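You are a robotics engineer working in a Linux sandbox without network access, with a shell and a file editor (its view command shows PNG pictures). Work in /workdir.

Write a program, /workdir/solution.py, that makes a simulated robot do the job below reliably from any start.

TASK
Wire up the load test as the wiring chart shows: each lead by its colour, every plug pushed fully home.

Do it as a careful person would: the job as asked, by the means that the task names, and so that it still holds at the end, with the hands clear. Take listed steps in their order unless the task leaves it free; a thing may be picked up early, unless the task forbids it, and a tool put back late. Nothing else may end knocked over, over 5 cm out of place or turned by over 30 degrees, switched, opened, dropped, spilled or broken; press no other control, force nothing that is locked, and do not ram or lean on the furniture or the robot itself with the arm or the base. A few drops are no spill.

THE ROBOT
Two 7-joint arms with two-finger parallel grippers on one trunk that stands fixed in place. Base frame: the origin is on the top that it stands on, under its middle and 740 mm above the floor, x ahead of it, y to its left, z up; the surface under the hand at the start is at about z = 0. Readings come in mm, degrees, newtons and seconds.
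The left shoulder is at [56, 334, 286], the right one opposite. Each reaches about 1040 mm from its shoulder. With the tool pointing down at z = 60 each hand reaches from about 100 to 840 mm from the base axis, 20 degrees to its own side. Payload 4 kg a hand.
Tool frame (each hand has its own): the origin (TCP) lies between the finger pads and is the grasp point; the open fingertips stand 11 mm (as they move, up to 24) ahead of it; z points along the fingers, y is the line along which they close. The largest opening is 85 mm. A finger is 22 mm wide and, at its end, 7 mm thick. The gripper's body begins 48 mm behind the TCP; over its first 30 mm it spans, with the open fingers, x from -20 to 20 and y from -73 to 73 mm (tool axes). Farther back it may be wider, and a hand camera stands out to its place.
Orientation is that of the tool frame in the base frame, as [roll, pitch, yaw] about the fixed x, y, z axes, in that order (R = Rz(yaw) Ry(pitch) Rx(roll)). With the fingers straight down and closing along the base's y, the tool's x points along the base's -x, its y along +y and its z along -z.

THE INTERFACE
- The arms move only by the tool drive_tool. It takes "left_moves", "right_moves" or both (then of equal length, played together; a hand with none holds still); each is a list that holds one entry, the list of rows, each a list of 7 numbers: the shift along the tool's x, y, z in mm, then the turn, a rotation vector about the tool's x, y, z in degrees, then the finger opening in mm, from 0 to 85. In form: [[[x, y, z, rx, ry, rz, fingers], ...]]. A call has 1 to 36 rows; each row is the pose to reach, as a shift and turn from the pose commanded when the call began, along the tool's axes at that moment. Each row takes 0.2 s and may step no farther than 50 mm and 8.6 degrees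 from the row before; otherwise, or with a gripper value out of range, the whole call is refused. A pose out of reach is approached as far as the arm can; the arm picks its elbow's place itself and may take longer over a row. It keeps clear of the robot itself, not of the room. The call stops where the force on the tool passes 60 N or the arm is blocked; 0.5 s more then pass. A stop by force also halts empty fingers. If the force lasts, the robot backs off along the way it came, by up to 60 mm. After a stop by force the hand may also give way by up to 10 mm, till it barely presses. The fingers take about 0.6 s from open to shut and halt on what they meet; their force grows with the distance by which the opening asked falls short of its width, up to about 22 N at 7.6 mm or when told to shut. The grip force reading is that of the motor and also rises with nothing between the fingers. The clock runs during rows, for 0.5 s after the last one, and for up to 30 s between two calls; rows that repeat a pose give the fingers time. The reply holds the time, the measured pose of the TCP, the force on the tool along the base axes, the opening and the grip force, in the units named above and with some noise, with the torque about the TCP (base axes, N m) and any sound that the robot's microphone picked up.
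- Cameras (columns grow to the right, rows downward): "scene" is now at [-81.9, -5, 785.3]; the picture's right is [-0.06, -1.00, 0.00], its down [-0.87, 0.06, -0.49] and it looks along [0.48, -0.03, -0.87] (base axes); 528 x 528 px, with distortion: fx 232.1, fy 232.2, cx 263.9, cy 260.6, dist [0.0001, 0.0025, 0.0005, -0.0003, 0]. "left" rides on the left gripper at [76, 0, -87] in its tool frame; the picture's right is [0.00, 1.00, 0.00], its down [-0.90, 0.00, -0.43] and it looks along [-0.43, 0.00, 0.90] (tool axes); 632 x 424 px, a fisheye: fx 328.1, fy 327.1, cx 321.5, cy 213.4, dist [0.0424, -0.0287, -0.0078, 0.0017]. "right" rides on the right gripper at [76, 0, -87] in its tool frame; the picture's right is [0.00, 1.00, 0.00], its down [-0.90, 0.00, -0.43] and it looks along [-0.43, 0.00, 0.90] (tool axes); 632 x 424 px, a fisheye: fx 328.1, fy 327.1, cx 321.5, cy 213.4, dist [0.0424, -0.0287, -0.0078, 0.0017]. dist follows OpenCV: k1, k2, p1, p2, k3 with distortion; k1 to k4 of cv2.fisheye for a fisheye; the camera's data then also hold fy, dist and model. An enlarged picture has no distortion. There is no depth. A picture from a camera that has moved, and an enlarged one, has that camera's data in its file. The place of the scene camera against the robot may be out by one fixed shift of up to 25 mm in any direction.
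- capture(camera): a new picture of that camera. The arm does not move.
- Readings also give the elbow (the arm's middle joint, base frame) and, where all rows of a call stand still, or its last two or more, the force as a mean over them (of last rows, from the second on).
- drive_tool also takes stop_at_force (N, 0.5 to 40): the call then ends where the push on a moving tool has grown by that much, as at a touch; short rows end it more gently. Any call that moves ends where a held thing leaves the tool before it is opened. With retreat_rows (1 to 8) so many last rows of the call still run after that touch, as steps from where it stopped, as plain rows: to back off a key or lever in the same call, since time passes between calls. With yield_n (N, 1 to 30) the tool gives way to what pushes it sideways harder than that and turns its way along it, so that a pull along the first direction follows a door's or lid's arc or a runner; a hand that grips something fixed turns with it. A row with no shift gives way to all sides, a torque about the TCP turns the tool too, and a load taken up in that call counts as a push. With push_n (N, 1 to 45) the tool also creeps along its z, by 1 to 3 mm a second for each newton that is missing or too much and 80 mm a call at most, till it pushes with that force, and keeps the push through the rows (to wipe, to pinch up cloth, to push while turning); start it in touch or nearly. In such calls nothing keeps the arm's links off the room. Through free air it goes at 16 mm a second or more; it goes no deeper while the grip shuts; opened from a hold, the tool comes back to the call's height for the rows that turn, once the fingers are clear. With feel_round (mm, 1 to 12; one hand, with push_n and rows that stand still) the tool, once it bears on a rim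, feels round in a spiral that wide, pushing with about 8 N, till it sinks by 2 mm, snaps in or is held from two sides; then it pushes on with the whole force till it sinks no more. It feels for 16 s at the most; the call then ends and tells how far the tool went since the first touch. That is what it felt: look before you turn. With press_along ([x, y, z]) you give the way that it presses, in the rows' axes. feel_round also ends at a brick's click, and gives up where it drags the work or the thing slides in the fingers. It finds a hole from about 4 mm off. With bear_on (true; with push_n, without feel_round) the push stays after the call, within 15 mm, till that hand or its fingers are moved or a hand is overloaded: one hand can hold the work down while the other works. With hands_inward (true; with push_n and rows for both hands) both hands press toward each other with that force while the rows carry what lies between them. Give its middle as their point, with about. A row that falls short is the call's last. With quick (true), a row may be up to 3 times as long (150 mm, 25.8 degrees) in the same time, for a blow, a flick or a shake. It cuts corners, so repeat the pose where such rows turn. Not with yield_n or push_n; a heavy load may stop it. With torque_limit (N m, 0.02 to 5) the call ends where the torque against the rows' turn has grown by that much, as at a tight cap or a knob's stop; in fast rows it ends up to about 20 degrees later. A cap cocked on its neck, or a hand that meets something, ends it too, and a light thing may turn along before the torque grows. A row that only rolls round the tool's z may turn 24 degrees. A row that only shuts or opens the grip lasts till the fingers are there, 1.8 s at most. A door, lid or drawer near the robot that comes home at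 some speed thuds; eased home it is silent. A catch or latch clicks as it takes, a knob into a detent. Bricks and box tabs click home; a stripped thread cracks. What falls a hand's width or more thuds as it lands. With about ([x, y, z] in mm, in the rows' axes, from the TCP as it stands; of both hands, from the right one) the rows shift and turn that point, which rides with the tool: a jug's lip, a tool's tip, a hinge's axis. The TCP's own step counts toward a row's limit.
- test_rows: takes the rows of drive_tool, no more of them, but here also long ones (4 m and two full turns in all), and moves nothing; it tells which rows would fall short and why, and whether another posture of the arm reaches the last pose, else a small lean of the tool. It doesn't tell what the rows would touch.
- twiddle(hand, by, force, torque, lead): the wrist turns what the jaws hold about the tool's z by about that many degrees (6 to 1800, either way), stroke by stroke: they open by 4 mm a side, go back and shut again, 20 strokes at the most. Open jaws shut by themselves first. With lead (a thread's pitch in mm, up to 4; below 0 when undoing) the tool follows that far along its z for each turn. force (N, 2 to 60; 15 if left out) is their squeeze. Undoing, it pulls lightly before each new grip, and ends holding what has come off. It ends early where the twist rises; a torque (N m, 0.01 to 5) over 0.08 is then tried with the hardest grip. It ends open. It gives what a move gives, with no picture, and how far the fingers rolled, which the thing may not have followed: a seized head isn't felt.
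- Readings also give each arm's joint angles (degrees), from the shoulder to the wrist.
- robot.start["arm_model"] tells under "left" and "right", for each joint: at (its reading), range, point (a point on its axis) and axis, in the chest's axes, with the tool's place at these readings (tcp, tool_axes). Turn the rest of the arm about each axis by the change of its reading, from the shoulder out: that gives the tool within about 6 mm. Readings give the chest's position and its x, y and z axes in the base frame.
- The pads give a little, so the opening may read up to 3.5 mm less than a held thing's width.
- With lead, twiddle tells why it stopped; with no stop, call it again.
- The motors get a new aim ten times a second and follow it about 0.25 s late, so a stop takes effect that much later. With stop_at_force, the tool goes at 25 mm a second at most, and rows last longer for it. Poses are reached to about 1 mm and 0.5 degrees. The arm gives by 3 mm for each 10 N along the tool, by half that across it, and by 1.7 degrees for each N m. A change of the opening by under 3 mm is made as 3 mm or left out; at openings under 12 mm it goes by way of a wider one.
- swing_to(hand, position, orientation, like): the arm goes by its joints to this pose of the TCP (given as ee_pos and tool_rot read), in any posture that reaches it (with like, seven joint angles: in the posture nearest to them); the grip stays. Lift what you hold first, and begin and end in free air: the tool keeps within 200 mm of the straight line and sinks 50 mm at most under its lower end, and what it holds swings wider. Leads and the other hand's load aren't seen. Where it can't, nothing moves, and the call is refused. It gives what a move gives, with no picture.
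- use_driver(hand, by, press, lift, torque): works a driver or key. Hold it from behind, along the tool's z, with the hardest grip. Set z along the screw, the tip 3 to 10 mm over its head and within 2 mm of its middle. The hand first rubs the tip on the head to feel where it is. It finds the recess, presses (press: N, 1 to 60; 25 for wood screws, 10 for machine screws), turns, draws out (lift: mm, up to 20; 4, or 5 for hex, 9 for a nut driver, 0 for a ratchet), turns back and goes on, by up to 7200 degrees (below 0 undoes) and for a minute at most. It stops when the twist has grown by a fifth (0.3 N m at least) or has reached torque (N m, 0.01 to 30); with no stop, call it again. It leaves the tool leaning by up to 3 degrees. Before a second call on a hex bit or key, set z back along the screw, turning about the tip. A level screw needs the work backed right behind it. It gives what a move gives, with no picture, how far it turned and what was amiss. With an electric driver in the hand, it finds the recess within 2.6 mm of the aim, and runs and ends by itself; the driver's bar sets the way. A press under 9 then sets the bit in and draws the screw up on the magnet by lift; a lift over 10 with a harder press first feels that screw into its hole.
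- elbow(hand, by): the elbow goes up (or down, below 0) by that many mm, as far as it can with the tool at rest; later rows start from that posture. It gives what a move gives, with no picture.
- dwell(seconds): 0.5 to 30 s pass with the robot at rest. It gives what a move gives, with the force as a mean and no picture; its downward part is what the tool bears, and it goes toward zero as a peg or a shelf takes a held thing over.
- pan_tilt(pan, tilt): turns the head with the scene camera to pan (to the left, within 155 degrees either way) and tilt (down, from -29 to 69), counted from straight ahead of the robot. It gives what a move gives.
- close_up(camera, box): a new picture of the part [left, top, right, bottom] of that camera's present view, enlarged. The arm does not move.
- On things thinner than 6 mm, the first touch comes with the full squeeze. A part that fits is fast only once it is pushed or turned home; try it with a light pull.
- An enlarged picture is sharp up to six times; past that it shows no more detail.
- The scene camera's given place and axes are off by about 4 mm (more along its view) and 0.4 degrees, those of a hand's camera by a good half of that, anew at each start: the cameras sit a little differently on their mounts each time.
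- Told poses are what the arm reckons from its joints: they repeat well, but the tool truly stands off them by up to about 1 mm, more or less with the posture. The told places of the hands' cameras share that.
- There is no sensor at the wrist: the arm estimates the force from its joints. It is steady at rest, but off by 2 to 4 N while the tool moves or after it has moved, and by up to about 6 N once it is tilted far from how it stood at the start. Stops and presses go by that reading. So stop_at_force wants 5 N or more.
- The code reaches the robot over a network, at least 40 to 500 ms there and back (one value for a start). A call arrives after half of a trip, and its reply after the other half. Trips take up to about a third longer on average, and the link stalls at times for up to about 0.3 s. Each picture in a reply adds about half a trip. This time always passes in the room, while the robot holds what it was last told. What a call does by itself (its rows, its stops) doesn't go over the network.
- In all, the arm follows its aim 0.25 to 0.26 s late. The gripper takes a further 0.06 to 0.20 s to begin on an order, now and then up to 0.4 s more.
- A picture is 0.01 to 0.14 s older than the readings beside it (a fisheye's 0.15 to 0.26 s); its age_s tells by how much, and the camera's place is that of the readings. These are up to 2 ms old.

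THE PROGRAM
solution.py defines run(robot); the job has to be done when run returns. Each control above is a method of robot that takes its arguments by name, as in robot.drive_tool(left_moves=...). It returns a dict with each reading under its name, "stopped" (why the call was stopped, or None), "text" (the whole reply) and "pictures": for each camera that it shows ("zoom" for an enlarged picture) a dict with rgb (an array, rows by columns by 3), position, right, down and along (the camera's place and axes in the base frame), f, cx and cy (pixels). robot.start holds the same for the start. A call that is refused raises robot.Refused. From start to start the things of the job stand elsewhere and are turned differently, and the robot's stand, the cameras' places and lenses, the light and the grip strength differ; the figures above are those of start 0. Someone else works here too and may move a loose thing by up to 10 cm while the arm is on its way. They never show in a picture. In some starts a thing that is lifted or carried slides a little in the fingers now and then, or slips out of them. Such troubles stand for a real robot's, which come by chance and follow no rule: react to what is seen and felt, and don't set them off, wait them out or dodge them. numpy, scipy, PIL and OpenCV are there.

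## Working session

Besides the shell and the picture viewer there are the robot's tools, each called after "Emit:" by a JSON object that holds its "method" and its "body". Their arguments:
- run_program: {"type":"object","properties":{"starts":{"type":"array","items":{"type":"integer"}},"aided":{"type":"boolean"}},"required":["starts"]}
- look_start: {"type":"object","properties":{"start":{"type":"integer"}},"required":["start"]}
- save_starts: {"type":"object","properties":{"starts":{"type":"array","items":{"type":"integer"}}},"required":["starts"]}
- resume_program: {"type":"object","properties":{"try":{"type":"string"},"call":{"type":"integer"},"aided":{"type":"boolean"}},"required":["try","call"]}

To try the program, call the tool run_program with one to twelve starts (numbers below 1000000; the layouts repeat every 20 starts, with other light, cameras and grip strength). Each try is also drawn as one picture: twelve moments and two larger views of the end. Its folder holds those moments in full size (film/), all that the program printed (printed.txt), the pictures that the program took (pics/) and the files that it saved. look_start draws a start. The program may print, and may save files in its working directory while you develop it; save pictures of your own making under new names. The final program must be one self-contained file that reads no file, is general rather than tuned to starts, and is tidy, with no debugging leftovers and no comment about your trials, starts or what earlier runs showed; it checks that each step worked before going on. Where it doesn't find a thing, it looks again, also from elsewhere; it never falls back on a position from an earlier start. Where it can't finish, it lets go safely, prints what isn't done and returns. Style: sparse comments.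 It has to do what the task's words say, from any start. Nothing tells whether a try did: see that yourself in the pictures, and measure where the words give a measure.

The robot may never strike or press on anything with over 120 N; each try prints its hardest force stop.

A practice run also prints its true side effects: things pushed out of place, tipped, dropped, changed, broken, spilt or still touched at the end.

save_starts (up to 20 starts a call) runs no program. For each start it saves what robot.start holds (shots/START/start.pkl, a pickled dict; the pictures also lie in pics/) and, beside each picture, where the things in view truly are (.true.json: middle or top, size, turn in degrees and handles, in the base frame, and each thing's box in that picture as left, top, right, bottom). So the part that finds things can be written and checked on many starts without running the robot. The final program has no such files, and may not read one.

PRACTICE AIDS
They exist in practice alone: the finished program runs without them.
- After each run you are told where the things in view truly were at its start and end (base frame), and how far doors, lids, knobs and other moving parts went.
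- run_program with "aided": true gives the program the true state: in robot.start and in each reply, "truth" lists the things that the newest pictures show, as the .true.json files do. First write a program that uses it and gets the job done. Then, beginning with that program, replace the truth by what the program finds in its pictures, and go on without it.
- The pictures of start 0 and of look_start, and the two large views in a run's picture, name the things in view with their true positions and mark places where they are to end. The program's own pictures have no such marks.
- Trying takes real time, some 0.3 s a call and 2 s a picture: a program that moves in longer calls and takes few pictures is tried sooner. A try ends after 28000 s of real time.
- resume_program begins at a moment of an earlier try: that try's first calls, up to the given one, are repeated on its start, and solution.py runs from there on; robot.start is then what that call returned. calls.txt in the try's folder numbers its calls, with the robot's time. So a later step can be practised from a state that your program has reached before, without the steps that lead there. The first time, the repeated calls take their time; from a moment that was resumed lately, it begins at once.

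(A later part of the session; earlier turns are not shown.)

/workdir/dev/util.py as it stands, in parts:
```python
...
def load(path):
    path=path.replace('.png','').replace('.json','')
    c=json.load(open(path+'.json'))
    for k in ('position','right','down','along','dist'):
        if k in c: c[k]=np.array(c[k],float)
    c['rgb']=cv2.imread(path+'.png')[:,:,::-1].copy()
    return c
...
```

```bash
cd /workdir; sed -n 760,1070p dev/sol.py
```

```text
                self.done.remove(socket)
        plugs = []
        for colour in COLOURS:
            ends = [self.eye.slide(self.sockets[s] - 14 * X, Z, SIDE) for s in self.plugged(colour)]
            loose = [plug for plug in table.plugs(colour)[:6]
                     if all(np.linalg.norm(plug.at - end) > 22 for end in ends) and table.on_cord(plug)]
            plugs += loose[:2 - len(ends)]
        note("plugs", [(p.colour[:3], p.at[:2], p.heading, p.score) for p in plugs])  #dbg
        snapshot(table, plugs)  #dbg
        return table, plugs

    # ---- planning

    def entry(self, hold, socket, roll, out, lift=0):
        """The pose that has the held plug lined up, its middle so far out from the socket."""
        heading = self.facing(socket)
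        return carrying(hold, self.sockets[socket] - out * flat(heading) + lift * Z, heading, roll)

    def showing(self, hold, socket, roll):
        """The pose before the socket in which the hand's camera has only the table behind the held plug."""
        return self.entry(hold._replace(tilt=5), socket, roll, STAND_OFF + 10, -4)

    def route(self, side, grasp, hold, socket, roll, landing):
        """The way from a grasp to the socket. With a landing place, the whole lead is lifted clear of the others
        on the way, and its free end set down there."""
        ready = self.showing(hold, socket, roll)
        way = [above(raised(grasp, 45), 90)]
        if landing is None:
            return way + [above(ready - 10 * FORWARD, 120), ready]
        high = pose_at((260, landing[1] / 2, HANG), 0, 26, -20 * side)
        down = carrying(hold, landing + (75, 0, 400), 0)
        return way + [high, down, above((down + ready) / 2, 310), above(ready - 10 * FORWARD, 130), ready]

    def landing(self, ground, socket, other):
        """A clear place for a lead's free end, with the cord drawn nearly straight from the socket."""
        inward = np.sign(self.sockets[other, 1] - self.sockets[socket, 1])
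        angle, reach = np.array(list(product(range(-50, 71, 4), range(300, 391, 10)))).T
        places = self.sockets[socket] * (1, 1, 0) + reach[:, None] * flat(180. - inward * angle)
        merit = np.minimum(ground.table.under(ground.room, places), 60) - .15 * abs(reach - 370) - .3 * abs(angle - 35)
        merit[(places[:, 0] < 65) | (abs(places[:, 1]) > 260)] -= 200
        return places[merit.argmax()], merit.max()

    def plan(self, table, plugs):
        """What to do next: finish a lead that is begun, else start on one near the units while it is still free."""
        ground, plans = Ground(table, self), []
        for colour in {self.chart[socket] for socket in range(len(self.chart)) if socket not in self.done}:
            ends = [socket for socket, each in enumerate(self.chart) if each == colour]
            begun, loose, easiest = bool(self.plugged(colour)), [plug for plug in plugs if plug.colour == colour], np.inf
            for plug in loose:
                failed = [grip for other, grip in self.setbacks
                          if other.colour == colour and np.linalg.norm(other.at - plug.at) < 25]
                grips = sorted((cost + sum(2 if abs(grip.skew - f.skew) < 15 else 1 for f in failed), grip)
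                               for cost, grip in ground.grips(plug))
                for arm, socket in product(self.arms, set(ends) - self.done):
                    landing, urge = None, -8
                    if not begun:
                        landing, merit = self.landing(ground, socket, sum(ends) - socket)
                        urge = -merit / 40 - (plug.at[0] - self.sockets[socket, 0]) / 45
                    option = self.workable(arm, plug, grips, socket, landing)
                    if option:
                        easiest = min(easiest, option.cost)
                        plans.append(option._replace(cost=option.cost + urge))
            sweep = self.sweep_for(ground, colour, loose) if easiest > 3 else None
            if sweep:
                plans.append(sweep._replace(cost=(-6 if begun else -2) + 2.5 * self.sweeps.count(colour)))
        note("plans", [(p.arm.name[0], p.plug.colour[:3], int(p.plug.at[1]), p.socket, round(p.cost, 1)) if isinstance(p, Plan) else ("sweep", p.colour, p.cost) for p in sorted(plans, key=lambda p: p.cost)[:4]])  #dbg
        return min(plans, key=lambda plan: plan.cost, default=None)

    def sweep_for(self, ground, colour, plugs):
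        """A stroke of the fingertips over the table that draws a badly placed plug into the open by its cord."""
        table, row = ground.table, np.median(self.sockets[:, 0])
        lying = (table.maps[colour] > .6) & (ground.soft < 5) & ~cv2.dilate(np.uint8(ground.bulky), disc(12)).astype(bool)
        band = cv2.dilate(np.uint8(table.maps[colour] > .4), np.ones((21, 1), np.uint8))
        cord = table.places[lying & (np.roll(band, 12, 1) & np.roll(band, -12, 1) > 0)][::5] * (1, 1, 0)
        cord = cord[cord[:, 0] < row - 24]
        away = [np.linalg.norm(cord - plug.at, axis=1) for plug in plugs] or [-np.linalg.norm(cord - (row - 150, 0, 0), axis=1)]
        merit = -abs(np.min(away, axis=0) - 42 - 15 * self.sweeps.count(colour)) - .1 * cord[:, 0]
        for point in cord[np.argsort(-merit)][:150:3]:
            back = point[0] > row - 170
            corner = Hold(np.array([-11 if back else 11, 0, -FINGERTIP]), 30 if back else 0)
            start = carrying(corner, np.array([min(point[0] + (10 if back else -10), row - 21.5), point[1], 0]), 0)
            end = start + (-85 if back else 85) * FORWARD
            path = between([above(start, 190), start, end, above(end, 190)], 20, 10)
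            arm = max(self.arms, key=lambda arm: ease(arm.side, path))
            fingers = path[:, None, :3] + box((0, 0, 5), 0, 24, FINGERTIP + 5) @ attitude(*start[3:]).T
            if ease(arm.side, path) > 0 and (table.under(ground.hard[0], fingers) <= fingers[..., 2] + 1).all():
                return Sweep(0, arm, colour, start, end)
        return None

    def workable(self, arm, plug, grips, socket, landing):
        """The cheapest grip with which this arm can take the plug all the way into the socket."""
        tried = set()
        for cost, grip in grips:
            if grip[:2] in tried:
                continue
            tried.add(grip[:2])
            grasp = grip.pose(plug)
            if ease(arm.side, [grasp, above(raised(grasp, 70), 190)]) < 0:
                continue
            hold = hold_of(grasp, plug)
            for roll in (0, 10, -10, 20, -20, 28, -28):
                poses = [self.entry(hold, socket, roll, out) for out in (BODY - 10, STAND_OFF)]
                if ease(arm.side, poses + [self.showing(hold, socket, roll)]) > 3:
                    break
            else:
                continue
            for turned in (wrap(grasp[3]), wrap(grasp[3]) + 360 * arm.side):
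                grasp[3] = turned
                if ease(arm.side, between([grasp, *self.route(arm.side, grasp, hold, socket, roll, landing)], 60, 15)) > 0:
                    cost += abs(roll) / 30 + max(abs(turned) - 170, 0) / 100
                    return Plan(cost, arm, plug._replace(heading=turned - grip.skew), grip, socket, roll, landing)
        return None

    # ---- doing

    def pick(self, plan):
        """Takes the plug and returns how it lies in the hand, or None."""
        arm, grip, plug = plan.arm, plan.grip, plan.plug
        lookout = raised(grip.pose(plug), 70)
        if not arm.reach(above(lookout, 190)):
            return None
        arm.opening = grip.opening
        if not arm.glide(lookout):
            return None
        plug = self.look_closely(arm, plug)
        if plug is None:
            return None
        grasp = grip.pose(plug)
        arm.glide(raised(grasp, 25))
        if not arm.glide(grasp, step=5, stop_at_force=10) and arm.pose()[2] > grasp[2] + 3:
            return None
        wanted = hold_of(grasp, plug)
        for _ in range(3):
            arm.fingers(0)
            if abs(grip.skew) > 15 or arm.reading("finger_gap") > 12.4:
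                arm.fingers(18, 0)
            note("gripped", arm.pose() - grasp, arm.reading("finger_gap"))  #dbg
            if not 11 < arm.reading("finger_gap") < 12.7:
                return None
            hold = hold_of(arm.pose(), plug)
            hold = self.look_at_hold(arm, hold._replace(at=hold.at * (1, 0, 1)), plug.colour, lying=True)
            if hold is None or abs(hold.at[0] - wanted.at[0]) < 2.5:
                return hold
            plug = plug._replace(at=held(arm.pose(), hold))
            arm.fingers(18)
            arm.glide(arm.pose() + np.r_[(hold.at[0] - wanted.at[0]) * flat(grasp[3]), 0, 0, 0])
        return None

    def look_closely(self, arm, expected):
        view = arm.look(box(expected.at, 45, 45, 0))
        table = Table([view], expected.at[:2] - 55, expected.at[:2] + 55)
        near = [plug for plug in table.plugs(expected.colour)
                if np.linalg.norm(plug.at - expected.at) < 16 and abs(wrap(plug.heading - expected.heading)) < 25]
        if not near:
            note("not seen", table.plugs(expected.colour))  #dbg
            return None
        at, heading = near[0].at, expected.heading + wrap(near[0].heading - expected.heading)
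        change, cover = fit_outline(view, likeness(view.rgb / table.white, expected.colour),
                                    lambda c: (at + c * (1, 1, 0), attitude(heading + c[2])), (1.5, 1.5, 4))
        plug = expected._replace(at=at + change * (1, 1, 0), heading=heading + change[2])
        note("closely", plug.at - expected.at, plug.heading - expected.heading, cover, "at", plug.at + 3 * flat(plug.heading))  #dbg
        overlay(view, plug.at, attitude(plug.heading))  #dbg
        return plug if cover > .55 else None

    def look_at_hold(self, arm, hold, colour, lying=False):
        """Where the plug really is between the fingers, or None. One that lies on the table can only have slid."""
        pose = arm.pose()
        axes = attitude(*pose[3:])
        view = arm.look(held(pose, hold) + box(-4 * X, 30, 14, 10) @ (axes @ attitude(0, -hold.tilt)).T)
        keep(dict(pose=pose, picture=view.picture, position=view.position, hold=tuple(hold), colour=colour, lying=lying))  #dbg
        prior = hold  #dbg
        hold, cover = fit_hold(view, pose, hold, colour, lying)
        overlay(view, held(pose, hold), axes @ attitude(0, -hold.tilt))  #dbg
        if cover <= .3: return prior  #dbg
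        return hold if cover > .3 else None

    def look_at_socket(self, arm, socket):
        """The socket's middle as this hand's camera has it, or None."""
        view = arm.look(box(self.sockets[socket], 1, 26, 26))
        step = .25
        span = np.arange(-24, 24, step)
        places = grid(self.sockets[socket], Z, span, flat(self.facing(socket) + 90), span)
        rgb = view.sample(places)
        metal = np.log(np.maximum(rgb.min(-1), 0) + 10)
        score = ring_scores(view, places, step)[socket % 2] * .5
        score += np.minimum(*(ring_match(metal, step, [(2.7, 3.2, 1), (*band, -1)]) for band in ((-1, 2.1), (3.9, 5.5))))
        score[np.linalg.norm(places - self.sockets[socket], axis=-1) > 11] = -1
        best = np.unravel_index(score.argmax(), score.shape)
        note("ring", socket, places[best] - self.sockets[socket], score[best])  #dbg
        return places[best] if score[best] > .35 else None

    def push_home(self, plan, hold):
        """Lines the plug up by eye and pushes till it snaps in. Returns whether it did, and how it is held."""
        arm, socket = plan.arm, plan.socket
        heading = self.facing(socket)
        way = flat(heading)
        for attempt in range(3):
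            if attempt:
                arm.glide(self.showing(hold, socket, plan.roll), step=10)
            seen = self.look_at_hold(arm, hold, plan.plug.colour) if arm.holding() else None
            if seen is None or not (3 < seen.tilt < 36 and -4 < seen.at[0] < 11):
                break
            hold = seen
            arm.glide(self.entry(hold._replace(tilt=17), socket, plan.roll, STAND_OFF, 2), step=10)
            hole = self.look_at_socket(arm, socket)
            if hole is None:
                break

            def short():
                return (hole - held(arm.pose(), hold)) @ way - BODY

            for out in (TIP + 11, TIP + 8):
                arm.glide(carrying(hold, hole - out * way, heading, plan.roll), step=10)
            self.snapped = False
            arm.press(32 * way, 11)
            touch = short()
            note("touch", socket, touch, held(arm.pose(), hold) - hole)  #dbg
            if touch > RIM:
                along = (attitude(*arm.pose()[3:]) @ DOWN).T @ way
                arm.drive([[0] * 7] * 5, push_n=9, press_along=along.tolist(), feel_round=5 + attempt)
                note("felt", short(), held(arm.pose(), hold) - hole)  #dbg
            for force in (24, 32, 40):
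                if not self.snapped and short() < max(RIM, touch - 4) and arm.holding():
                    arm.press((force + 10) * way, force)
                    note("pushed", force, self.snapped, short())  #dbg
            if self.snapped:
                return True, hold
            stuck = short()
            arm.glide(arm.pose() - np.r_[(30 - min(stuck, 16)) * way, 0, 0, 0], step=5)
            if stuck > 9:  # The camera tells least about depth; the touch on the rim makes up for it.
                sight = unit(hold.at - arm.lens_at)
                hold = hold._replace(at=hold.at + sight * np.clip(stuck - TIP + BODY, -6, 6) / (sight @ attitude(0, -hold.tilt)[:, 0]))
        return False, hold

    def set_down(self, arm, hold):
        """Lays a plug that is still in the hand on the table, away from the units."""
        here = arm.pose()
        spot = np.array([self.sockets[:, 0].min() - 110, np.clip(here[1], -230, 230), SIDE + 3])
        down = carrying(hold, spot, here[3])
        arm.glide(above(here, 90), above(down, max(here[2], 90)), above(down, 50), step=20)
        arm.glide(down, step=5, stop_at_force=8)

    def connect(self, plan):
        arm = plan.arm
        note("PLAN", arm.name, plan.plug, plan.grip, plan.socket, plan.roll, plan.landing)  #dbg
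        hold = self.pick(plan)
        if hold is not None:
            lift, *way = self.route(arm.side, arm.pose(), hold, plan.socket, plan.roll, plan.landing)
            arrived = arm.glide(lift, step=15)
            if plan.landing is not None:
                arrived = arrived and arm.glide(way.pop(0), step=20, stop_at_force=12)
                film(self)  #dbg
            home = False
            if arrived and arm.glide(*way, step=20):
                home, hold = self.push_home(plan, hold)
            if home:
                self.done.add(plan.socket)
            elif arm.holding():
                self.set_down(arm, hold)
        if plan.socket not in self.done:
            note("FAILED")  #dbg
            self.setbacks.append((plan.plug, plan.grip))
        arm.fingers(24)
        arm.park()

    def sweep(self, plan):
        arm = plan.arm
        note("SWEEP", arm.name, plan.colour, plan.start, plan.end[0])  #dbg
        self.sweeps.append(plan.colour)
        arm.opening = 8
        if arm.reach(above(plan.start, 190)) and arm.glide(above(plan.start, plan.start[2] + 25)):
            arm.glide(plan.start, step=5, stop_at_force=8)
            arm.glide(plan.end, step=5, stop_at_force=9)
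            arm.glide(arm.pose() + np.r_[.1 * (plan.start - plan.end)[:2], 40, 0, 0, 0])
        arm.fingers(24)
        arm.park()

    def prepare(self):
        for arm in self.arms:
            here = arm.pose()
            arm.glide(np.r_[min(here[0], 420), here[1], 420, here[3:]])
            arm.park()
            arm.calibrate()
        if not self.find_sockets():
            return "the sockets were not found"
        if not self.find_chart():
            return "the chart could not be read"
        if self.seat_units():
            self.survey()
        return None

    def wire(self):
        while True:
            checkpoint(self)  #dbg
            table, plugs = self.look_round()
            if len(self.done) == len(self.chart) or len(self.setbacks) + len(self.sweeps) >= 14:
                break
            plan = self.plan(table, plugs)
            if plan is None:
                break
            self.connect(plan) if isinstance(plan, Plan) else self.sweep(plan)
        return "; ".join(f"{self.chart[s]} lead not in the {each.name}" for each in UNITS for s in each.sockets if s not in self.done)


def run(robot):
    cell = Cell(robot)
    left = cell.prepare() or cell.wire()
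    print(f"Not done: {left}." if left else "All ten plugs are home.")
```

```bash
cd /workdir; cat dev/dbg.py dev/load.py dev/brief.py dev/t8.py dev/cat.py; cat solution.py
```

```text
import time, json, pickle, cv2, numpy as np
LOG=[None]; CALLS=[0]; T0=time.time(); LAST={}
def fmt(v):
    if isinstance(v,np.ndarray) and v.ndim==0: v=float(v)
    if isinstance(v,np.ndarray): return '['+' '.join(fmt(x) for x in v)+']'
    if isinstance(v,(float,np.floating)): return '%.2f'%v if abs(v)<1 else '%.1f'%v
    if isinstance(v,(list,tuple)): return '('+' '.join(fmt(x) for x in v)+')'
    return str(v)
def note(*a):
    with open('log.txt','a') as f: f.write('%03d '%CALLS[0]+' '.join(fmt(x) for x in a)+'\n')
def overlay(view,at,axes):
    import sys
    sol=LAST['mod']; m=sol['outline'](view,at,axes); im=np.uint8(view.rgb).copy()
    cs,_=cv2.findContours(m,cv2.RETR_EXTERNAL,cv2.CHAIN_APPROX_NONE); cv2.drawContours(im,cs,-1,(255,0,255),1)
    cv2.circle(im,tuple(int(v) for v in view.project(at+30*axes[:,0])),3,(0,255,255),-1)
    cv2.imwrite('o%03d.jpg'%CALLS[0],im[:,:,::-1])
    T=LAST.get('truth')
    if T:
        P=[np.array(t['centre']) for t in T if 'plug' in t['name']]
        if P: c=at+3*axes[:,0]; t=min((t for t in T if 'plug' in t['name']),key=lambda t:np.linalg.norm(t['centre']-c)); note('   err',c-t['centre'],'pitch',round(float(abs(np.degrees(np.arcsin(axes[2,0]))))),abs(90-t['tilt']))
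def snapshot(table,plugs):
    im=np.uint8(np.clip(table.rgb*150,0,255)).copy()
    for p in plugs:
        a=(p.at[:2]-table.low)[::-1]; d=np.array([np.sin(np.radians(p.heading)),np.cos(np.radians(p.heading))])
        cv2.line(im,tuple(int(v) for v in a+18*d),tuple(int(v) for v in a+40*d),(255,0,255),1)
    cv2.imwrite('t%03d.jpg'%CALLS[0],im[::-1,::-1,::-1])
def keep(d):
    d['truth']=LAST.get('truth'); pickle.dump(d,open('k%03d.pkl'%CALLS[0],'wb'))
def checkpoint(c):
    D={k:v for k,v in c.__dict__.items() if k not in('robot','arms','eye','state','setbacks')}
    D['setbacks']=[(tuple(p),tuple(g)) for p,g in c.setbacks]
    pickle.dump(dict(D=D,eye=(c.eye.picture,c.eye.position),state={k:v for k,v in c.state.items() if k not in('pictures','truth')},
        arms=[{k:v for k,v in a.__dict__.items() if k!='cell'} for a in c.arms]),open('c%03d.pkl'%CALLS[0],'wb'))
def restore(ns,robot,path):
    d=pickle.load(open(path,'rb')); c=object.__new__(ns['Cell']); c.__dict__.update(d['D']); c.robot=robot; c.state=d['state']
    c.setbacks=[(ns['Plug'](*p),ns['Grip'](*g)) for p,g in c.setbacks]
    c.eye=ns['View'](d['eye'][0]); c.eye.position=d['eye'][1]; c.arms=[]
    for a in d['arms']:
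        arm=object.__new__(ns['Arm']); arm.__dict__.update(a); arm.cell=c; c.arms.append(arm)
    CALLS[0]=int(path[-7:-4]); return c
def film(cell):
    pass
class Proxy:
    def __init__(s,r): s._r=r; s.start=r.start; s.Refused=r.Refused
    def __getattr__(s,name):
        f=getattr(s._r,name)
        def call(**kw):
            CALLS[0]+=1
            r=f(**kw)
            h=kw.get('hand') or ('left' if 'left_moves' in kw else 'right' if 'right_moves' in kw else None)
            T=r.get('truth')
            if T is not None and name in('close_up','capture'): LAST['truth']=T['things'] if isinstance(T,dict) else T
            if h:
                extra=[l[:170] for l in r['text'].split('\n') if not l.startswith(('clock','left_','right_','chest','head','left joints','right joints'))]
                o={k:v for k,v in kw.items() if k in('stop_at_force','push_n','feel_round')}
                with open('moves.txt','a') as g: g.write('%03d %.0f %s %s %s F%s g%.1f q%s el%s %s %s\n'%(CALLS[0],r['clock'],name[:5],h[0],fmt(np.array(r[h+'_ee_pos'])),fmt(np.array(r[h+'_wrist_force'])),r[h+'_finger_gap'],np.int32(r[h+'_joint angles']),np.int32(r[h+'_elbow']),o or '',extra or ''))
            return r
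        return call
def launch(robot,path='/workdir/dev/sol.py',entry=None):
    import traceback, shutil
    shutil.copy(path,'sol_used.py')
    ns=dict(note=note,overlay=overlay,snapshot=snapshot,film=film,keep=keep,checkpoint=checkpoint,__name__='sol'); exec(compile(open(path).read(),'sol.py','exec'),ns); LAST['mod']=ns
    try: (entry or (lambda ns,r: ns['run'](r)))(ns,Proxy(robot))
    except Exception: traceback.print_exc(limit=-3); note(traceback.format_exc())
    note('real',time.time()-T0)
import sys; sys.path.insert(0,'/workdir/dev')
import dbg
def quiet(*a,**k): pass
def module(note=quiet,overlay=quiet):
    ns=dict(note=note,overlay=overlay,snapshot=quiet,film=quiet,keep=quiet,checkpoint=quiet,__name__='sol'); exec(compile(open('/workdir/dev/sol.py').read(),'/workdir/dev/sol.py','exec'),ns); dbg.LAST['mod']=ns; return ns
def say(*a): print(' '.join(dbg.fmt(x) for x in a))
import sys,re
for run in sys.argv[1:]:
    print('==',run.split('/')[-1]); line=''
    for l in open(run+'/log.txt'):
        n,k,*r=l.split(); r=' '.join(r) if r else ''
        nums=re.findall(r'-?\d+\.?\d*',r)
        if k=='PLAN':
            print(line); m=re.match(r'(\w)\w+ \((\w{3})\w* \[(\S+) (\S+) \S+ (\S+) \S+ \(([^)]*)\) (\d) (\S+) (\S)',r)
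            line='%s %s %s(%.0f,%.0f,%.0f) [%s]>%s%s'%(n,m[1],m[2],float(m[3]),float(m[4]),float(m[5]),' '.join('%g'%float(x) for x in m[6].split()),m[7],'' if m[9]=='N' else 'H')
        elif k=='SWEEP': print(line); line='%s SWEEP %s'%(n,r[:32])
        elif k=='gripped' and not 11.6<float(nums[-1])<12.3: line+=' g'+nums[-1]
        elif k=='lying' and (abs(float(nums[0]))>1.5 or float(nums[-1])<.5): line+=' ly%.0f/%s'%(float(nums[0]),nums[-1])
        elif k=='hold' and (max(abs(float(x)) for x in nums[:2])>1.5 or abs(float(nums[2]))>5 or float(nums[-1])<.5): line+=' h(%.0f,%.0f,%.0f)/%s'%(*map(float,nums[:3]),nums[-1])
        elif k=='touch': line+=' t%.0f'%float(nums[1])
        elif k=='felt': line+=' f%.0f'%float(nums[0])
        elif k=='pushed': line+=' p%s%s'%(nums[0],'+' if 'True' in r else ':%.0f'%float(nums[1]))
        elif k=='ring' and float(nums[-1])<.5: line+=' ring'+nums[-1]
        elif k=='check' and float(nums[1])<.5: line+=' check%s=%s'%(nums[0],nums[1])
        elif k in('FAILED','not','swing','Traceback','moved','search'): line+=' '+k
        elif k=='real': line+='\nreal '+r
    print(line)
import sys,glob,pickle; sys.path.insert(0,'dev')
from load import *
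globals().update({k:v for k,v in module(say).items() if not k.startswith('__')})
import re
for run in sys.argv[1:]:
    log=open(run+'/log.txt').read().split('\n')
    plans=[(int(l[:3]),re.search(r'\) \(([^)]*)\)',l).group(1)) for l in log if ' PLAN ' in l]
    last=None; line=''
    for f in sorted(glob.glob(run+'/k*.pkl')):
        d=pickle.load(open(f,'rb')); n=int(f[-7:-4]); p=[q for q in plans if q[0]<n][-1]
        pose=d['pose']; A=attitude(*pose[3:])
        P=[np.array(t['centre']) for t in d['truth'] if 'plug' in t['name'] and d['colour'] in t['name']]
        if not P: continue
        c=min(P,key=lambda p:np.linalg.norm(p-pose[:3])); loc=(c-pose[:3])@A
        if p!=last:
            print(line); at,tilt=d['hold']; exp=at+3*attitude(0,-tilt)[:,0]; line='%s %d %s (%s) exp %s:'%(run[-2:],n,d['colour'][:3],p[1],dbg.fmt(exp[[0,2]])); last=p
        line+=' %.0f,%.0f'%tuple((loc-exp)[[0,2]])
    print(line)
print(d['truth'][1])
import sys, cv2, numpy as np
out=sys.argv[1]; cols=int(sys.argv[2]); H=int(sys.argv[3])
ims=[]
for f in sys.argv[4:]:
    im=cv2.imread(f); s=H/im.shape[0]; im=cv2.resize(im,None,fx=s,fy=s,interpolation=cv2.INTER_AREA if s<1 else cv2.INTER_CUBIC)[:H]
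    if im.shape[0]<H: im=np.pad(im,((0,H-im.shape[0]),(0,0),(0,0)))
    cv2.putText(im,f.split('/')[-1][:-4],(4,16),0,0.5,(255,0,255),1); ims.append(im)
rows=[np.hstack(ims[i:i+cols]) for i in range(0,len(ims),cols)]
W=max(r.shape[1] for r in rows)
cv2.imwrite(out,np.vstack([np.pad(r,((0,0),(0,W-r.shape[1]),(0,0))) for r in rows]))
import sys; sys.path.insert(0,'/workdir/dev')
import dbg
def run(robot): dbg.launch(robot)
```

```bash
cd /workdir; python dev/brief.py runs/015_*; R=runs/015_start; python dev/cat.py dev/v.png 4 300 ${R}60/o117.jpg ${R}61/o156.jpg ${R}62/o056.jpg ${R}62/o108.jpg ${R}66/o145.jpg ${R}67/o174.jpg ${R}67/o355.jpg ${R}60/o299.jpg
```

```text
== 015_start60

025 r gre(292,-201,-84) [0 11 2.5 0.5]>7H t7 p24:4 p32+
049 SWEEP right black [131.0 231.0 24.0 0. swing
057 SWEEP right black [132.0 229.0 24.0 0.
064 r red(306,265,72) [-20 11 2.5 0.5]>0H t8 p24+
088 r red(177,82,-48) [0 11 2.5 0.5]>2 t3 p24:1 p32+
110 l blu(263,231,72) [0 17 2.5 0.5]>9H ly-4/0.99 ly-2/0.95 h(3,4,2)/0.83 t18 f11 p24:9 p32+
144 l blu(184,-56,60) [0 11 2.5 0.5]>5 h(1,2,6)/0.84 t4 p24+
165 l gre(170,-99,-42) [-20 11 2.5 0.5]>8 t6 p24+
187 r bla(245,-87,-120) [0 11 2.5 4.2]>1H ly5/-0.44 FAILED
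204 r yel(208,-251,-102) [0 24 2.5 0.5]>4H t6 p24+
227 r yel(154,-94,-48) [-20 11 2.5 0.5]>6 ly5/0.86 ly4/0.87 ly3/0.87 FAILED
252 l yel(162,-104,-60) [0 11 2.5 0.5]>6 t6 p24:4 p32+
274 SWEEP right black [144.0 226.0 24.0 0.
281 SWEEP right black [148.0 210.0 24.0 0.
291 r bla(151,293,-216) [20 11 6 4.2]>1H ly-14/0.93 g0.00 FAILED
308 r bla(254,-67,-120) [0 11 2.5 4.2]>1H FAILED
318 r bla(255,-69,-120) [0 11 2.5 4.2]>1H FAILED
328 SWEEP right black [250.5 204.0 26.3 0.
338 SWEEP right black [143.0 217.0 24.0 0.
348 r bla(258,-70,-90) [-40 17 2.5 0.5]>1H g6.0 FAILED
360 r bla(159,308,-234) [40 11 6 0.5]>1H ly-12/0.62 g0.00 FAILED
377 SWEEP right black [256.5 107.0 26.3 0.
real 1536.7
== 015_start61

025 SWEEP left red [340.5 -92.0 26.3 0.00 
035 l gre(280,-202,-60) [10 11 2.5 0.5]>7H ly3/0.91 t3 p24+
058 l gre(143,-161,-36) [0 11 2.5 0.5]>8 t7 p24+
079 r red(268,-138,-78) [0 11 2.5 4.2]>0H t14 f4 p24+
103 r red(167,120,-18) [0 11 2.5 4.2]>2 ly5/0.85 ly5/0.88 ly4/0.86 FAILED
127 r red(184,114,-42) [-20 11 2.5 0.5]>2 t6 p24+
149 l blu(260,122,90) [0 11 2.5 4.2]>5H ly-4/0.97 h(2,2,2)/0.88 t13 f7 p24+
177 l blu(157,-172,-48) [0 11 2.5 0.5]>9 t6 p24+
198 r bla(233,-111,-96) [0 11 2.5 4.2]>1H ly2/0.12 FAILED
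212 r yel(183,-196,-84) [0 17 2.5 0.5]>4H t15 f9 p24:6 p32:4 p40+
238 r yel(156,-90,-42) [-30 11 2.5 0.5]>6 ly6/0.77 ly2/0.82 t6 p24:4 p32+
266 r bla(218,-110,-90) [-20 11 2.5 4.2]>1H ly13/0.58 ly-2/0.76 t3 p24+
295 r bla(83,121,-186) [0 11 2.5 0.5]>3 t3 p24+
real 1296.7
== 015_start62

039 SWEEP left green [337.5 -205.0 26.3 0.
049 l blu(253,151,90) [0 11 2.5 0.5]>5H ly-4/0.96 h(3,2,4)/0.85 t13 f8 p24:6 p32:3 p40+
079 l blu(168,-122,-42) [0 11 2.5 4.2]>9 t8 p24+
100 l red(290,230,90) [-20 11 2.5 0.5]>2H ly-7/0.97 ly-2/0.90 h(5,4,8)/0.76 t17 f11 p24:10 p32:9 p40+
132 r red(128,155,-48) [30 11 2.5 0.5]>0 ly3/0.89 t7 p24:-1 p32+
155 r bla(217,-89,-84) [0 11 2.5 0.5]>1H t12 p24:12 p32:11 p40:3 h(-1,-1,-10)/0.95 t3 p24:3 p32:4 p40:3 h(-1,-0,-6)/0.87 FAILED
196 r gre(258,-250,-102) [-10 11 2.5 0.5]>7H ly1/0.44 t5 p24+
219 l gre(168,-134,-18) [30 11 2.5 4.2]>8 h(1,0,6)/0.80 t5 p24+
241 r bla(249,232,-30) [40 11 2.5 0.5]>1H ly3/0.81 ly3/0.83 h(1,1,11)/0.75 t3 p24:3 p32:3 p40:-6 h(-2,-2,-21)/1.1 FAILED
282 r yel(150,-165,-90) [0 17 2.5 0.5]>4H t3 p24+
305 r yel(155,-86,-42) [-30 11 2.5 0.5]>6 ly6/0.75 ly4/0.80 ly2/0.82 t6 p24+
337 r bla(209,5,-6) [0 11 2.5 0.5]>1H ly11/0.52 ly6/0.47 ly4/0.52 FAILED
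359 r bla(242,218,24) [0 11 2.5 0.5]>1H ly-2/0.82 ly-3/0.81 ly-2/0.76 h(5,5,7)/0.69 t13 f7 p24:6 p32:4 p40:-0 h(-0,0,-19)/0.97 FAILED
398 r bla(211,-69,-66) [-20 11 2.5 0.5]>1H ly2/0.71 h(0,0,6)/0.80 t8 p24:4 p32:2 p40:-7 h(-2,-3,-16)/0.88 FAILED
429 r bla(145,154,-30) [0 11 2.5 0.5]>1H t6 p24:5 p32:5 p40:-2 h(-2,-2,-12)/0.94 FAILED
459 r bla(158,92,-18) [0 11 2.5 0.5]>1H t5 p24:5 p32:5 p40:-2 h(-2,-2,-13)/0.95 FAILED
489 r bla(165,86,-42) [-20 11 2.5 0.5]>1H ly4/0.79 ly5/0.77 ly5/0.79 FAILED
514 r bla(249,243,-42) [0 11 2.5 4.2]>1H t5 p24:5 p32:5 p40:1 h(-1,-2,-5)/0.90 t2 p24:3 p32:3 p40:3 t2 p24:3 p32:3 p40:3 FAILED
565 r bla(163,69,-24) [20 11 2.5 0.5]>1H h(2,2,3)/0.79 t8 p24:8 p32:6 p40:-18 h(-5,-6,-6)/0.90 ring0.33 FAILED
599 SWEEP right black [46.0 153.0 24.0 0.0
609 r bla(191,52,-66) [0 11 2.5 0.5]>1H t5 p24:5 p32:3 p40:-17 h(-5,-5,-9)/0.78 ring0.29 FAILED
642 SWEEP right black [50.0 159.0 24.0 0.0
real 2853.8
== 015_start66

025 SWEEP right green [335.5 120.0 26.3 0.
035 r red(283,279,66) [-10 11 2.5 0.5]>0H t4 p24+
058 r red(172,78,-60) [-20 17 2.5 0.5]>2 g12.5 ly7/0.72 g12.5 ly10/0.74 g12.5 ly9/0.74 FAILED
083 r red(180,49,-66) [0 11 2.5 4.2]>2 t6 p24+
104 SWEEP right green [256.5 106.0 26.3 0.
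114 r bla(287,-265,-72) [-10 17 2.5 4.2]>3H h(2,2,2)/0.85 t6 p24:5 p32+
138 r bla(166,143,-24) [10 17 6 0.5]>1 ly-4/0.74 ly-5/0.59 ly-4/0.56 FAILED
160 r bla(162,147,6) [-10 24 2.5 0.5]>1 ly-4/0.46 ly-2/0.46 h(2,4,-4)/0.90 t6 p24+
185 l blu(329,-356,-78) [40 24 2.5 0.5]>9H ly2/0.77 ly2/0.78 t5 p24+
214 l blu(169,-101,48) [0 11 2.5 0.5]>5 t6 p24+
235 l gre(322,-233,-72) [30 24 2.5 0.5]>8H ly4/0.80 ly2/0.79 t4 p24+
264 l gre(177,-85,36) [0 11 2.5 0.5]>7 t7 p24+
285 r yel(198,241,66) [-10 11 2.5 4.2]>4H g0.00 FAILED
296 r yel(124,-153,-102) [0 17 2.5 0.5]>4H t6 p24+
319 l yel(159,-141,-42) [0 11 2.5 0.5]>6 t5 p24+
real 1357.3
== 015_start67

027 l red(275,235,90) [0 11 2.5 0.5]>2H ly-2/0.79 t12 p24+
050 r red(151,146,24) [0 11 2.5 4.2]>0 ly-2/0.95 ly2/0.93 h(0,0,-10)/0.94 FAILED
071 r red(257,216,6) [0 11 2.5 0.5]>0 t7 p24:4 p32+
093 SWEEP right green [325.5 35.0 26.3 0.0
103 l yel(297,-406,-84) [30 17 2.5 0.5]>6H ly5/0.87 t3 p24+
133 l yel(162,49,42) [20 11 2.5 4.2]>4 t11 p24:1 p32:1 p40+
157 l gre(258,93,72) [-10 24 2.5 0.5]>8H FAILED
167 r bla(206,-232,-78) [0 24 2.5 0.5]>1H ly-6/0.73 ly-3/0.73 ly-3/0.66 FAILED
189 l blu(236,-353,-90) [30 11 2.5 0.5]>5H ly2/0.91 t8 p24:6 p32:5 p40+
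215 l blu(231,-148,-30) [10 17 6 0.5]>9 FAILED
225 SWEEP left blue [119.0 -87.0 24.0 0.00
235 l blu(232,-183,270) [-10 11 2.5 0.5]>9 ly2/0.78 t5 p24+
257 l gre(259,94,72) [10 17 2.5 0.5]>8H ly4/0.59 FAILED check2=0.47
278 SWEEP left green [178.0 -16.0 24.0 0.0 check2=0.47
288 SWEEP left green [274.5 -177.0 26.3 0. check2=0.47
298 l gre(347,-301,-54) [30 24 2.5 0.5]>8H g12.5 t4 p24+ check2=0.47
327 l gre(170,-111,42) [0 11 2.5 0.5]>7 ly-2/0.86 t6 p24+ check2=0.47
348 l bla(145,172,108) [0 17 2.5 0.5]>3H ly-6/0.44 ly-3/0.37 ly-4/0.34 FAILED check2=0.47
370 r bla(205,-239,-96) [-20 17 2.5 4.2]>1H ly-2/0.19 FAILED check2=0.48
384 l bla(162,129,108) [0 11 2.5 0.5]>3H ly-7/0.05 t24 f12 p24+
408 SWEEP right black [50.0 204.0 24.0 0.0 swing
420 r bla(147,245,84) [-20 11 2.5 0.5]>1 ly-5/0.42 ly-3/0.41 ly-4/0.42 FAILED
445 r bla(148,246,66) [0 11 2.5 0.5]>1 ly-5/0.47 ly-5/0.31 ly-3/0.37 FAILED
real 1735.1
== 015_start68

025 r blu(222,-132,-90) [0 11 2.5 0.5]>5H t4 p24+
048 l blu(177,-153,-30) [0 11 2.5 0.5]>9 t5 p24+
069 r red(247,-95,-78) [10 17 2.5 0.5]>0H ly3/0.81 t2 p24+
093 r red(182,89,-60) [0 11 2.5 0.5]>2 t3 p24+
114 SWEEP right green [266.5 167.0 26.3 0.
124 l gre(184,209,84) [0 24 2.5 0.5]>8H ly-4/0.88 h(2,2,3)/0.74 t19 f11 p24+
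148 l gre(160,39,30) [30 11 2.5 0.5]>7 ly3/0.79 t9 p24:4 p32+
171 l yel(145,185,84) [10 17 2.5 0.5]>6H t6 p24:3 p32+
195 r yel(116,155,30) [0 11 2.5 0.5]>4 t3 p24+
216 r bla(147,-97,-78) [0 11 2.5 4.2]>1H ly5/0.87 FAILED check6=0.23 check7=0.14
236 l gre(301,-43,-6) [0 11 6 0.5]>7 not FAILED
244 l yel(302,7,-6) [0 11 2.5 0.5]>6 not FAILED
252 l gre(301,-43,-6) [0 11 6 0.5]>7 not FAILED
260 l yel(302,7,-6) [0 11 2.5 0.5]>6 not FAILED
268 SWEEP right yellow [107.0 78.0 24.0 0.
278 l gre(301,-43,-6) [20 24 2.5 0.5]>7 not FAILED
286 l yel(302,7,-6) [20 17 6 0.5]>6 not FAILED
294 SWEEP right yellow [114.0 67.0 24.0 0.
304 l gre(301,-43,-6) [0 11 6 0.5]>7 not FAILED
312 l yel(302,7,-6) [0 11 2.5 0.5]>6 not FAILED
320 SWEEP right yellow [126.0 64.0 24.0 0.
330 l gre(301,-43,-6) [20 11 6 0.5]>7 not FAILED
real 1241.3
```

View /workdir/dev/v.png

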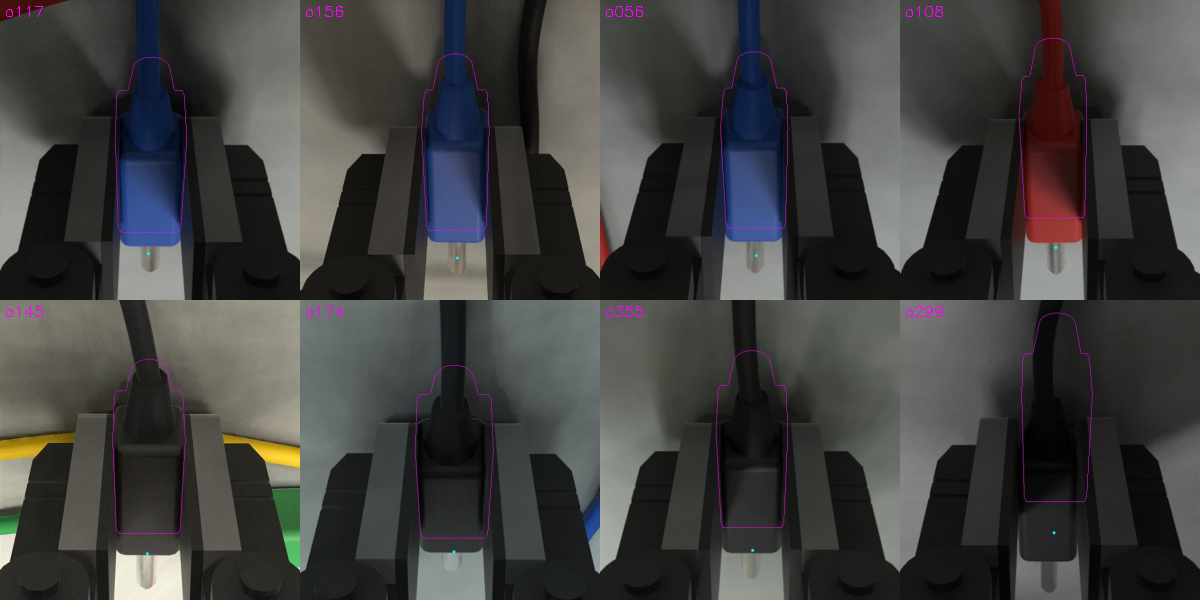

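```bash
cd /workdir; R=runs/015_start; awk '$1>=103 && $1<=126' ${R}61/log.txt | cut -c1-170; awk '$1>=106 && $1<=122' ${R}61/moves.txt | cut -c1-75; python - <<'E'
import pickle,glob,numpy as np
for f in sorted(glob.glob('runs/015_start61/k1[012]*.pkl')):
    d=pickle.load(open(f,'rb'))
    print(f[-8:],np.round(d['pose'],1),[(t['centre'],t['tilt'],t.get('turn')) for t in d['truth'] if 'plug' in t['name'] and d['colour'] in t['name']])
print(d['truth'][0])
E
python dev/cat.py dev/v.png 4 300 ${R}61/o10[5-9].jpg ${R}61/o11*.jpg ${R}66/o06*.jpg ${R}66/o07*.jpg
```

```text
103 check 0 0.94
103 check 7 0.90
103 check 8 0.96
103 plugs ((red [167.1 119.6] 342.0 0.97) (yel [183.2 -197.0] 276.0 0.97) (yel [148.2 224.0] 96.0 0.96) (blu [334.0 -278.0] 306.0 0.98) (blu [260.0 122.0] 90.0 0.94) (bla
103 plans ((r red 119 2 -7.2) (l blu 122 5 1.7) (l blu 122 9 1.9) (l blu -278 5 2.2))
103 PLAN right (red [167.1 119.6 6.0] -18.0 0.97) (0 11 2.5 4.2) 2 0 None
106 closely [1.3 0.72 0.00] 1.4 0.93 at [171.3 119.5 6.0]
106    err [0.27 0.48 -1.0] pitch 0 7
110 gripped [0.14 0.23 -0.06 0.01 0.40 0.10] 12.2
111 lying [5.3] 0.85
111    err [0.44 0.25 0.00] pitch 0 0
115 gripped [4.9 -0.97 0.34 -0.07 0.40 0.20] 11.9
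116 lying [5.4] 0.88
116    err [-2.3 0.95 -1.00] pitch 0 2
119 gripped [9.5 -2.9 0.34 -0.07 0.40 0.20] 12.2
120 lying [4.0] 0.86
120    err [-0.65 0.32 -1.0] pitch 0 0
122 FAILED
107 250 drive r [157.5 123.6 54.7] F[1.0 1.3 -0.50] g24.1 q[ 79  41  -8 100
108 252 drive r [161.8 122.5 30.3] F[1.8 0.20 1.1] g24.1 q[ 79  44  -7 101 
109 253 drive r [161.8 122.7 30.8] F[1.0 0.30 2.2] g12.9 q[ 79  44  -7 101 
110 255 drive r [161.7 122.6 29.8] F[2.2 -0.10 -0.30] g12.2 q[ 80  44  -6 1
112 257 drive r [161.7 122.5 29.9] F[2.0 -0.40 0.10] g18.4 q[ 80  44  -6 10
113 258 drive r [166.6 121.3 30.2] F[1.3 1.7 0.30] g18.4 q[ 79  43  -6 101 
114 259 drive r [166.2 121.1 31.4] F[1.1 -0.40 2.9] g12.9 q[ 79  43  -6 101
115 261 drive r [166.5 121.4 30.2] F[1.6 0.00 0.10] g11.9 q[ 79  43  -6 101
117 263 drive r [166.5 121.3 30.1] F[1.5 -0.10 -0.40] g18.0 q[ 79  43  -6 1
118 264 drive r [171.2 119.4 30.0] F[1.7 0.80 -1.2] g18.0 q[ 79  43  -6 101
119 265 drive r [171.1 119.5 30.2] F[1.3 0.90 -0.30] g12.2 q[ 79  43  -6 10
121 267 drive r [171.1 119.5 30.1] F[1.8 1.3 -0.80] g18.0 q[ 79  43  -6 101
122 268 drive r [175.9 118.4 29.8] F[0.00 -0.80 -2.0] g18.0 q[ 78  43  -6 1
k111.pkl [ 1.617e+02  1.226e+02  2.980e+01 -1.660e+01  1.140e+01  1.000e-01] [([176.0, 118.0, 6.0], 90, None), ([358.0, 310.0, 36.0], 90, None)]
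k116.pkl [166.5 121.4  30.2 -16.7  11.4   0.2] [([184.0, 116.0, 7.0], 92, None), ([358.0, 310.0, 36.0], 90, None)]
k120.pkl [171.1 119.5  30.2 -16.7  11.4   0.2] [([186.0, 115.0, 7.0], 90, None), ([358.0, 310.0, 36.0], 90, None)]
{'name': 'red test lead', 'centre': [184.0, 246.0, 10.0], 'corners': [[106.0, 193.0, 2.0], [162.0, 122.0, 7.0], [333.0, 310.0, 36.0], [308.0, 311.0, 28.0]], 'top_z': 36.0}
```

View /workdir/dev/v.png

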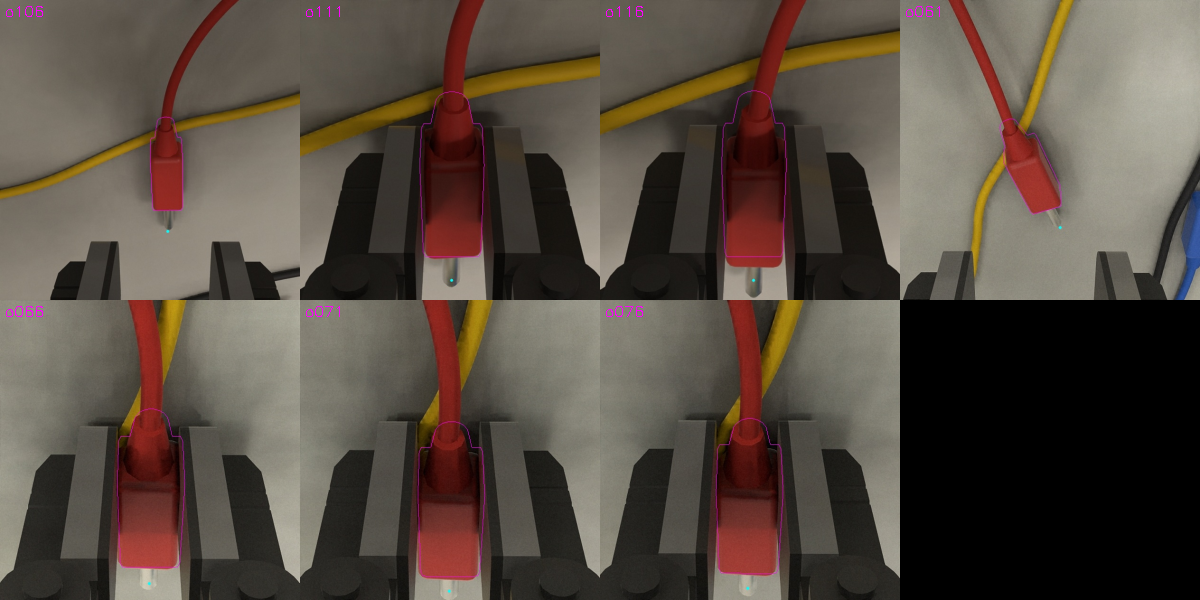

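```bash
cd /workdir; R=runs/015_start; show(){ awk -v a=$2 -v b=$3 '$1>=a && $1<=b' ${R}$1/log.txt | grep -v -e check -e plugs -e plans | cut -c1-120; awk -v a=$2 -v b=$3 '$1>=a+2 && $1<=b' ${R}$1/moves.txt | sed 's/q\[[^]]*\] el\[[^]]*\]//' | cut -c1-190; echo; }; show 60 308 315; show 67 157 164; show 67 215 222; show 67 257 275; show 68 216 232
```

```text
308 PLAN right (black [254.0 -66.9 6.0] -120.0 0.66) (0 11 2.5 4.2) 1 0 [74.1 92.2 0.00]
311 closely [4.7 9.8 0.00] 1.2 0.82 at [257.3 -59.8 6.0]
311    err [0.25 3.2 0.00] pitch 0 0
313 FAILED
310 779 drive r [263.3 -49.3 98.3] F[1.1 0.60 0.00] g24.0   
312 782 drive r [265.0 -46.7 54.3] F[-0.80 -0.30 0.40] g24.0   
313 784 drive r [266.6 -48.2 36.2] F[-0.80 -2.2 2.0] g22.8  {'stop_at_force': 10} ["stopped in row 6 (right hand): the force on the tool changed by as much as was asked; the commanded pose n
314 785 drive r [266.8 -47.9 36.0] F[-0.70 -1.8 1.0] g22.8   
315 787 drive r [270.7 -40.7 199.4] F[0.20 -0.20 -2.8] g22.8   

157 PLAN left (green [258.2 92.8 6.0] 72.0 0.89) (-10 24 2.5 0.50) 8 0 [70.8 -109.6 0.00]
160 closely [-1.6 -1.7 0.00] 2.7 0.75 at [257.4 94.0 6.0]
160    err [0.38 0.03 0.00] pitch 0 0
162 FAILED
159 375 drive l [238.6 57.3 91.2] F[1.5 0.60 -2.3] g26.9   
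161 377 drive l [247.4 71.0 50.3] F[2.5 -0.10 -2.9] g26.9   
162 378 drive l [250.0 76.1 38.3] F[1.8 -0.90 1.8] g26.9  {'stop_at_force': 10} ["stopped in row 5 (left hand): the force on the tool changed by as much as was asked; the commanded pose now 
163 380 drive l [250.0 76.0 38.5] F[1.7 -0.70 1.4] g24.0   
164 382 drive l [241.1 58.1 200.1] F[2.0 0.00 -3.9] g24.0   

215 PLAN left (blue [231.0 -148.0 6.0] -30.0 0.98) (10 17 6 0.50) 9 -10 None
218 closely [-2.4 1.3 0.00] 2.8 0.95 at [231.3 -148.1 6.0]
218    err [0.29 -0.12 -1.0] pitch 0 5
220 FAILED
217 512 drive l [200.5 -135.9 94.6] F[-1.0 -0.40 -2.2] g26.9   
219 514 drive l [209.3 -140.4 50.0] F[-0.70 0.30 -2.7] g26.9   
220 516 drive l [215.8 -144.7 32.0] F[-0.80 0.50 -0.60] g26.9  {'stop_at_force': 10} ["stopped in row 6 (left hand): the force on the tool changed by as much as was asked; the commanded pose
221 517 drive l [215.7 -144.9 32.3] F[-0.70 -0.70 -1.3] g24.0   
222 519 drive l [201.1 -139.9 200.1] F[0.70 -1.0 -3.4] g24.0   

257 PLAN left (green [258.6 93.9 6.0] 72.0 0.87) (10 17 2.5 0.50) 8 0 [70.8 -109.6 0.00]
260 closely [-2.0 -2.4 0.00] 2.3 0.80 at [257.4 94.4 6.0]
260    err [0.38 0.37 0.00] pitch 0 0
264 gripped [0.30 0.29 1.6 0.06 -0.20 0.00] 12.2
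265 lying [3.8] 0.59
265    err [0.49 0.19 -0.00] pitch 0 0
268 gripped [0.20 2.5 0.03 0.06 -0.20 0.00] 12.2
269 lying [-0.23] 0.63
269    err [0.15 -0.02 -0.00] pitch 0 0
273 FAILED
259 620 drive l [253.5 65.2 93.9] F[1.1 0.80 -1.1] g26.9   
261 622 drive l [255.6 75.6 50.0] F[0.70 -0.30 -1.6] g26.9   
262 624 drive l [257.1 81.8 28.9] F[5.3 -1.3 2.4] g27.2  {'stop_at_force': 10} 
263 625 drive l [256.4 82.7 28.4] F[3.1 -2.4 2.1] g12.5   
264 628 drive l [256.0 83.0 28.3] F[2.2 -1.9 -2.5] g12.2   
266 630 drive l [256.0 83.0 28.3] F[2.1 -1.9 -2.6] g17.9   
267 631 drive l [256.0 85.3 26.8] F[2.1 -1.1 -1.4] g17.9   
268 632 drive l [255.9 85.2 26.7] F[2.1 -0.80 -1.4] g12.2   
270 635 drive l [255.4 72.3 90.2] F[1.9 -0.40 -2.3] g12.2   
271 640 drive l [258.5 48.9 181.6] F[3.2 2.2 -7.0] g12.2  {'stop_at_force': 12} ["stopped in row 6 (left hand): the force on the tool changed by as much as was asked; the commanded pose now 
272 643 drive l [253.3 38.2 51.2] F[1.6 -0.10 -0.60] g12.2   
273 645 drive l [253.6 39.4 30.1] F[1.2 1.1 -0.30] g12.2  {'stop_at_force': 8} 
274 646 drive l [253.7 39.3 30.2] F[0.70 0.70 -0.30] g23.7   
275 648 drive l [248.0 26.2 199.6] F[0.10 -0.40 -0.70] g23.7   

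216 PLAN right (black [147.1 -96.8 6.0] -78.0 0.79) (0 11 2.5 4.2) 1 0 [72.0 118.2 0.00]
219 closely [2.1 4.8 0.00] -3.9 0.88 at [149.6 -94.9 6.0]
219    err [0.57 1.1 0.00] pitch 0 0
222 gripped [0.07 0.09 0.44 -0.15 -0.10 -0.10] 12.1
223 lying [5.4] 0.87
223    err [0.32 -2.3 -2.0] pitch 0 6
226 gripped [0.57 -4.8 0.84 -0.15 -0.10 -0.10] 12.1
227 lying [-0.16] 0.78
227    err [0.12 -0.12 0.00] pitch 0 1
231 FAILED
218 512 drive r [142.5 -77.4 98.6] F[-0.50 0.50 0.10] g24.0   ['hardest press of base, trunk or arm so far: 52 N']
220 514 drive r [147.6 -80.1 54.4] F[-0.40 -0.10 -1.4] g24.0   ['hardest press of base, trunk or arm so far: 52 N']
221 516 drive r [148.1 -84.9 30.1] F[-0.20 0.70 0.20] g24.0  {'stop_at_force': 10} ['hardest press of base, trunk or arm so far: 52 N']
222 518 drive r [148.2 -84.8 30.3] F[-0.40 0.50 0.00] g12.1   ['hardest press of base, trunk or arm so far: 52 N']
224 519 drive r [148.2 -84.8 30.3] F[-0.60 0.40 -0.40] g18.0   ['hardest press of base, trunk or arm so far: 52 N']
225 520 drive r [148.7 -89.8 30.4] F[-0.70 1.6 -0.30] g18.0   ['hardest press of base, trunk or arm so far: 52 N']
226 522 drive r [148.7 -89.7 30.7] F[-0.50 1.3 0.10] g12.1   ['hardest press of base, trunk or arm so far: 52 N']
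228 523 drive r [148.0 -81.1 89.8] F[-0.70 -0.40 -2.8] g12.1   ['hardest press of base, trunk or arm so far: 52 N']
229 529 drive r [182.5 -49.4 198.5] F[3.7 -1.1 -7.3] g12.1  {'stop_at_force': 12} ['hardest press of base, trunk or arm so far: 52 N', "stopped in row 7 (right hand): the force on the tool c
230 532 drive r [200.2 -39.8 52.5] F[-0.30 -0.20 -0.40] g12.1   ['hardest press of base, trunk or arm so far: 52 N']
231 534 drive r [202.2 -42.7 33.6] F[-0.60 0.20 1.4] g12.1  {'stop_at_force': 8} ['hardest press of base, trunk or arm so far: 52 N']
232 535 drive r [202.1 -42.7 33.6] F[-0.70 -0.20 0.90] g24.0   ['hardest press of base, trunk or arm so far: 52 N']
```

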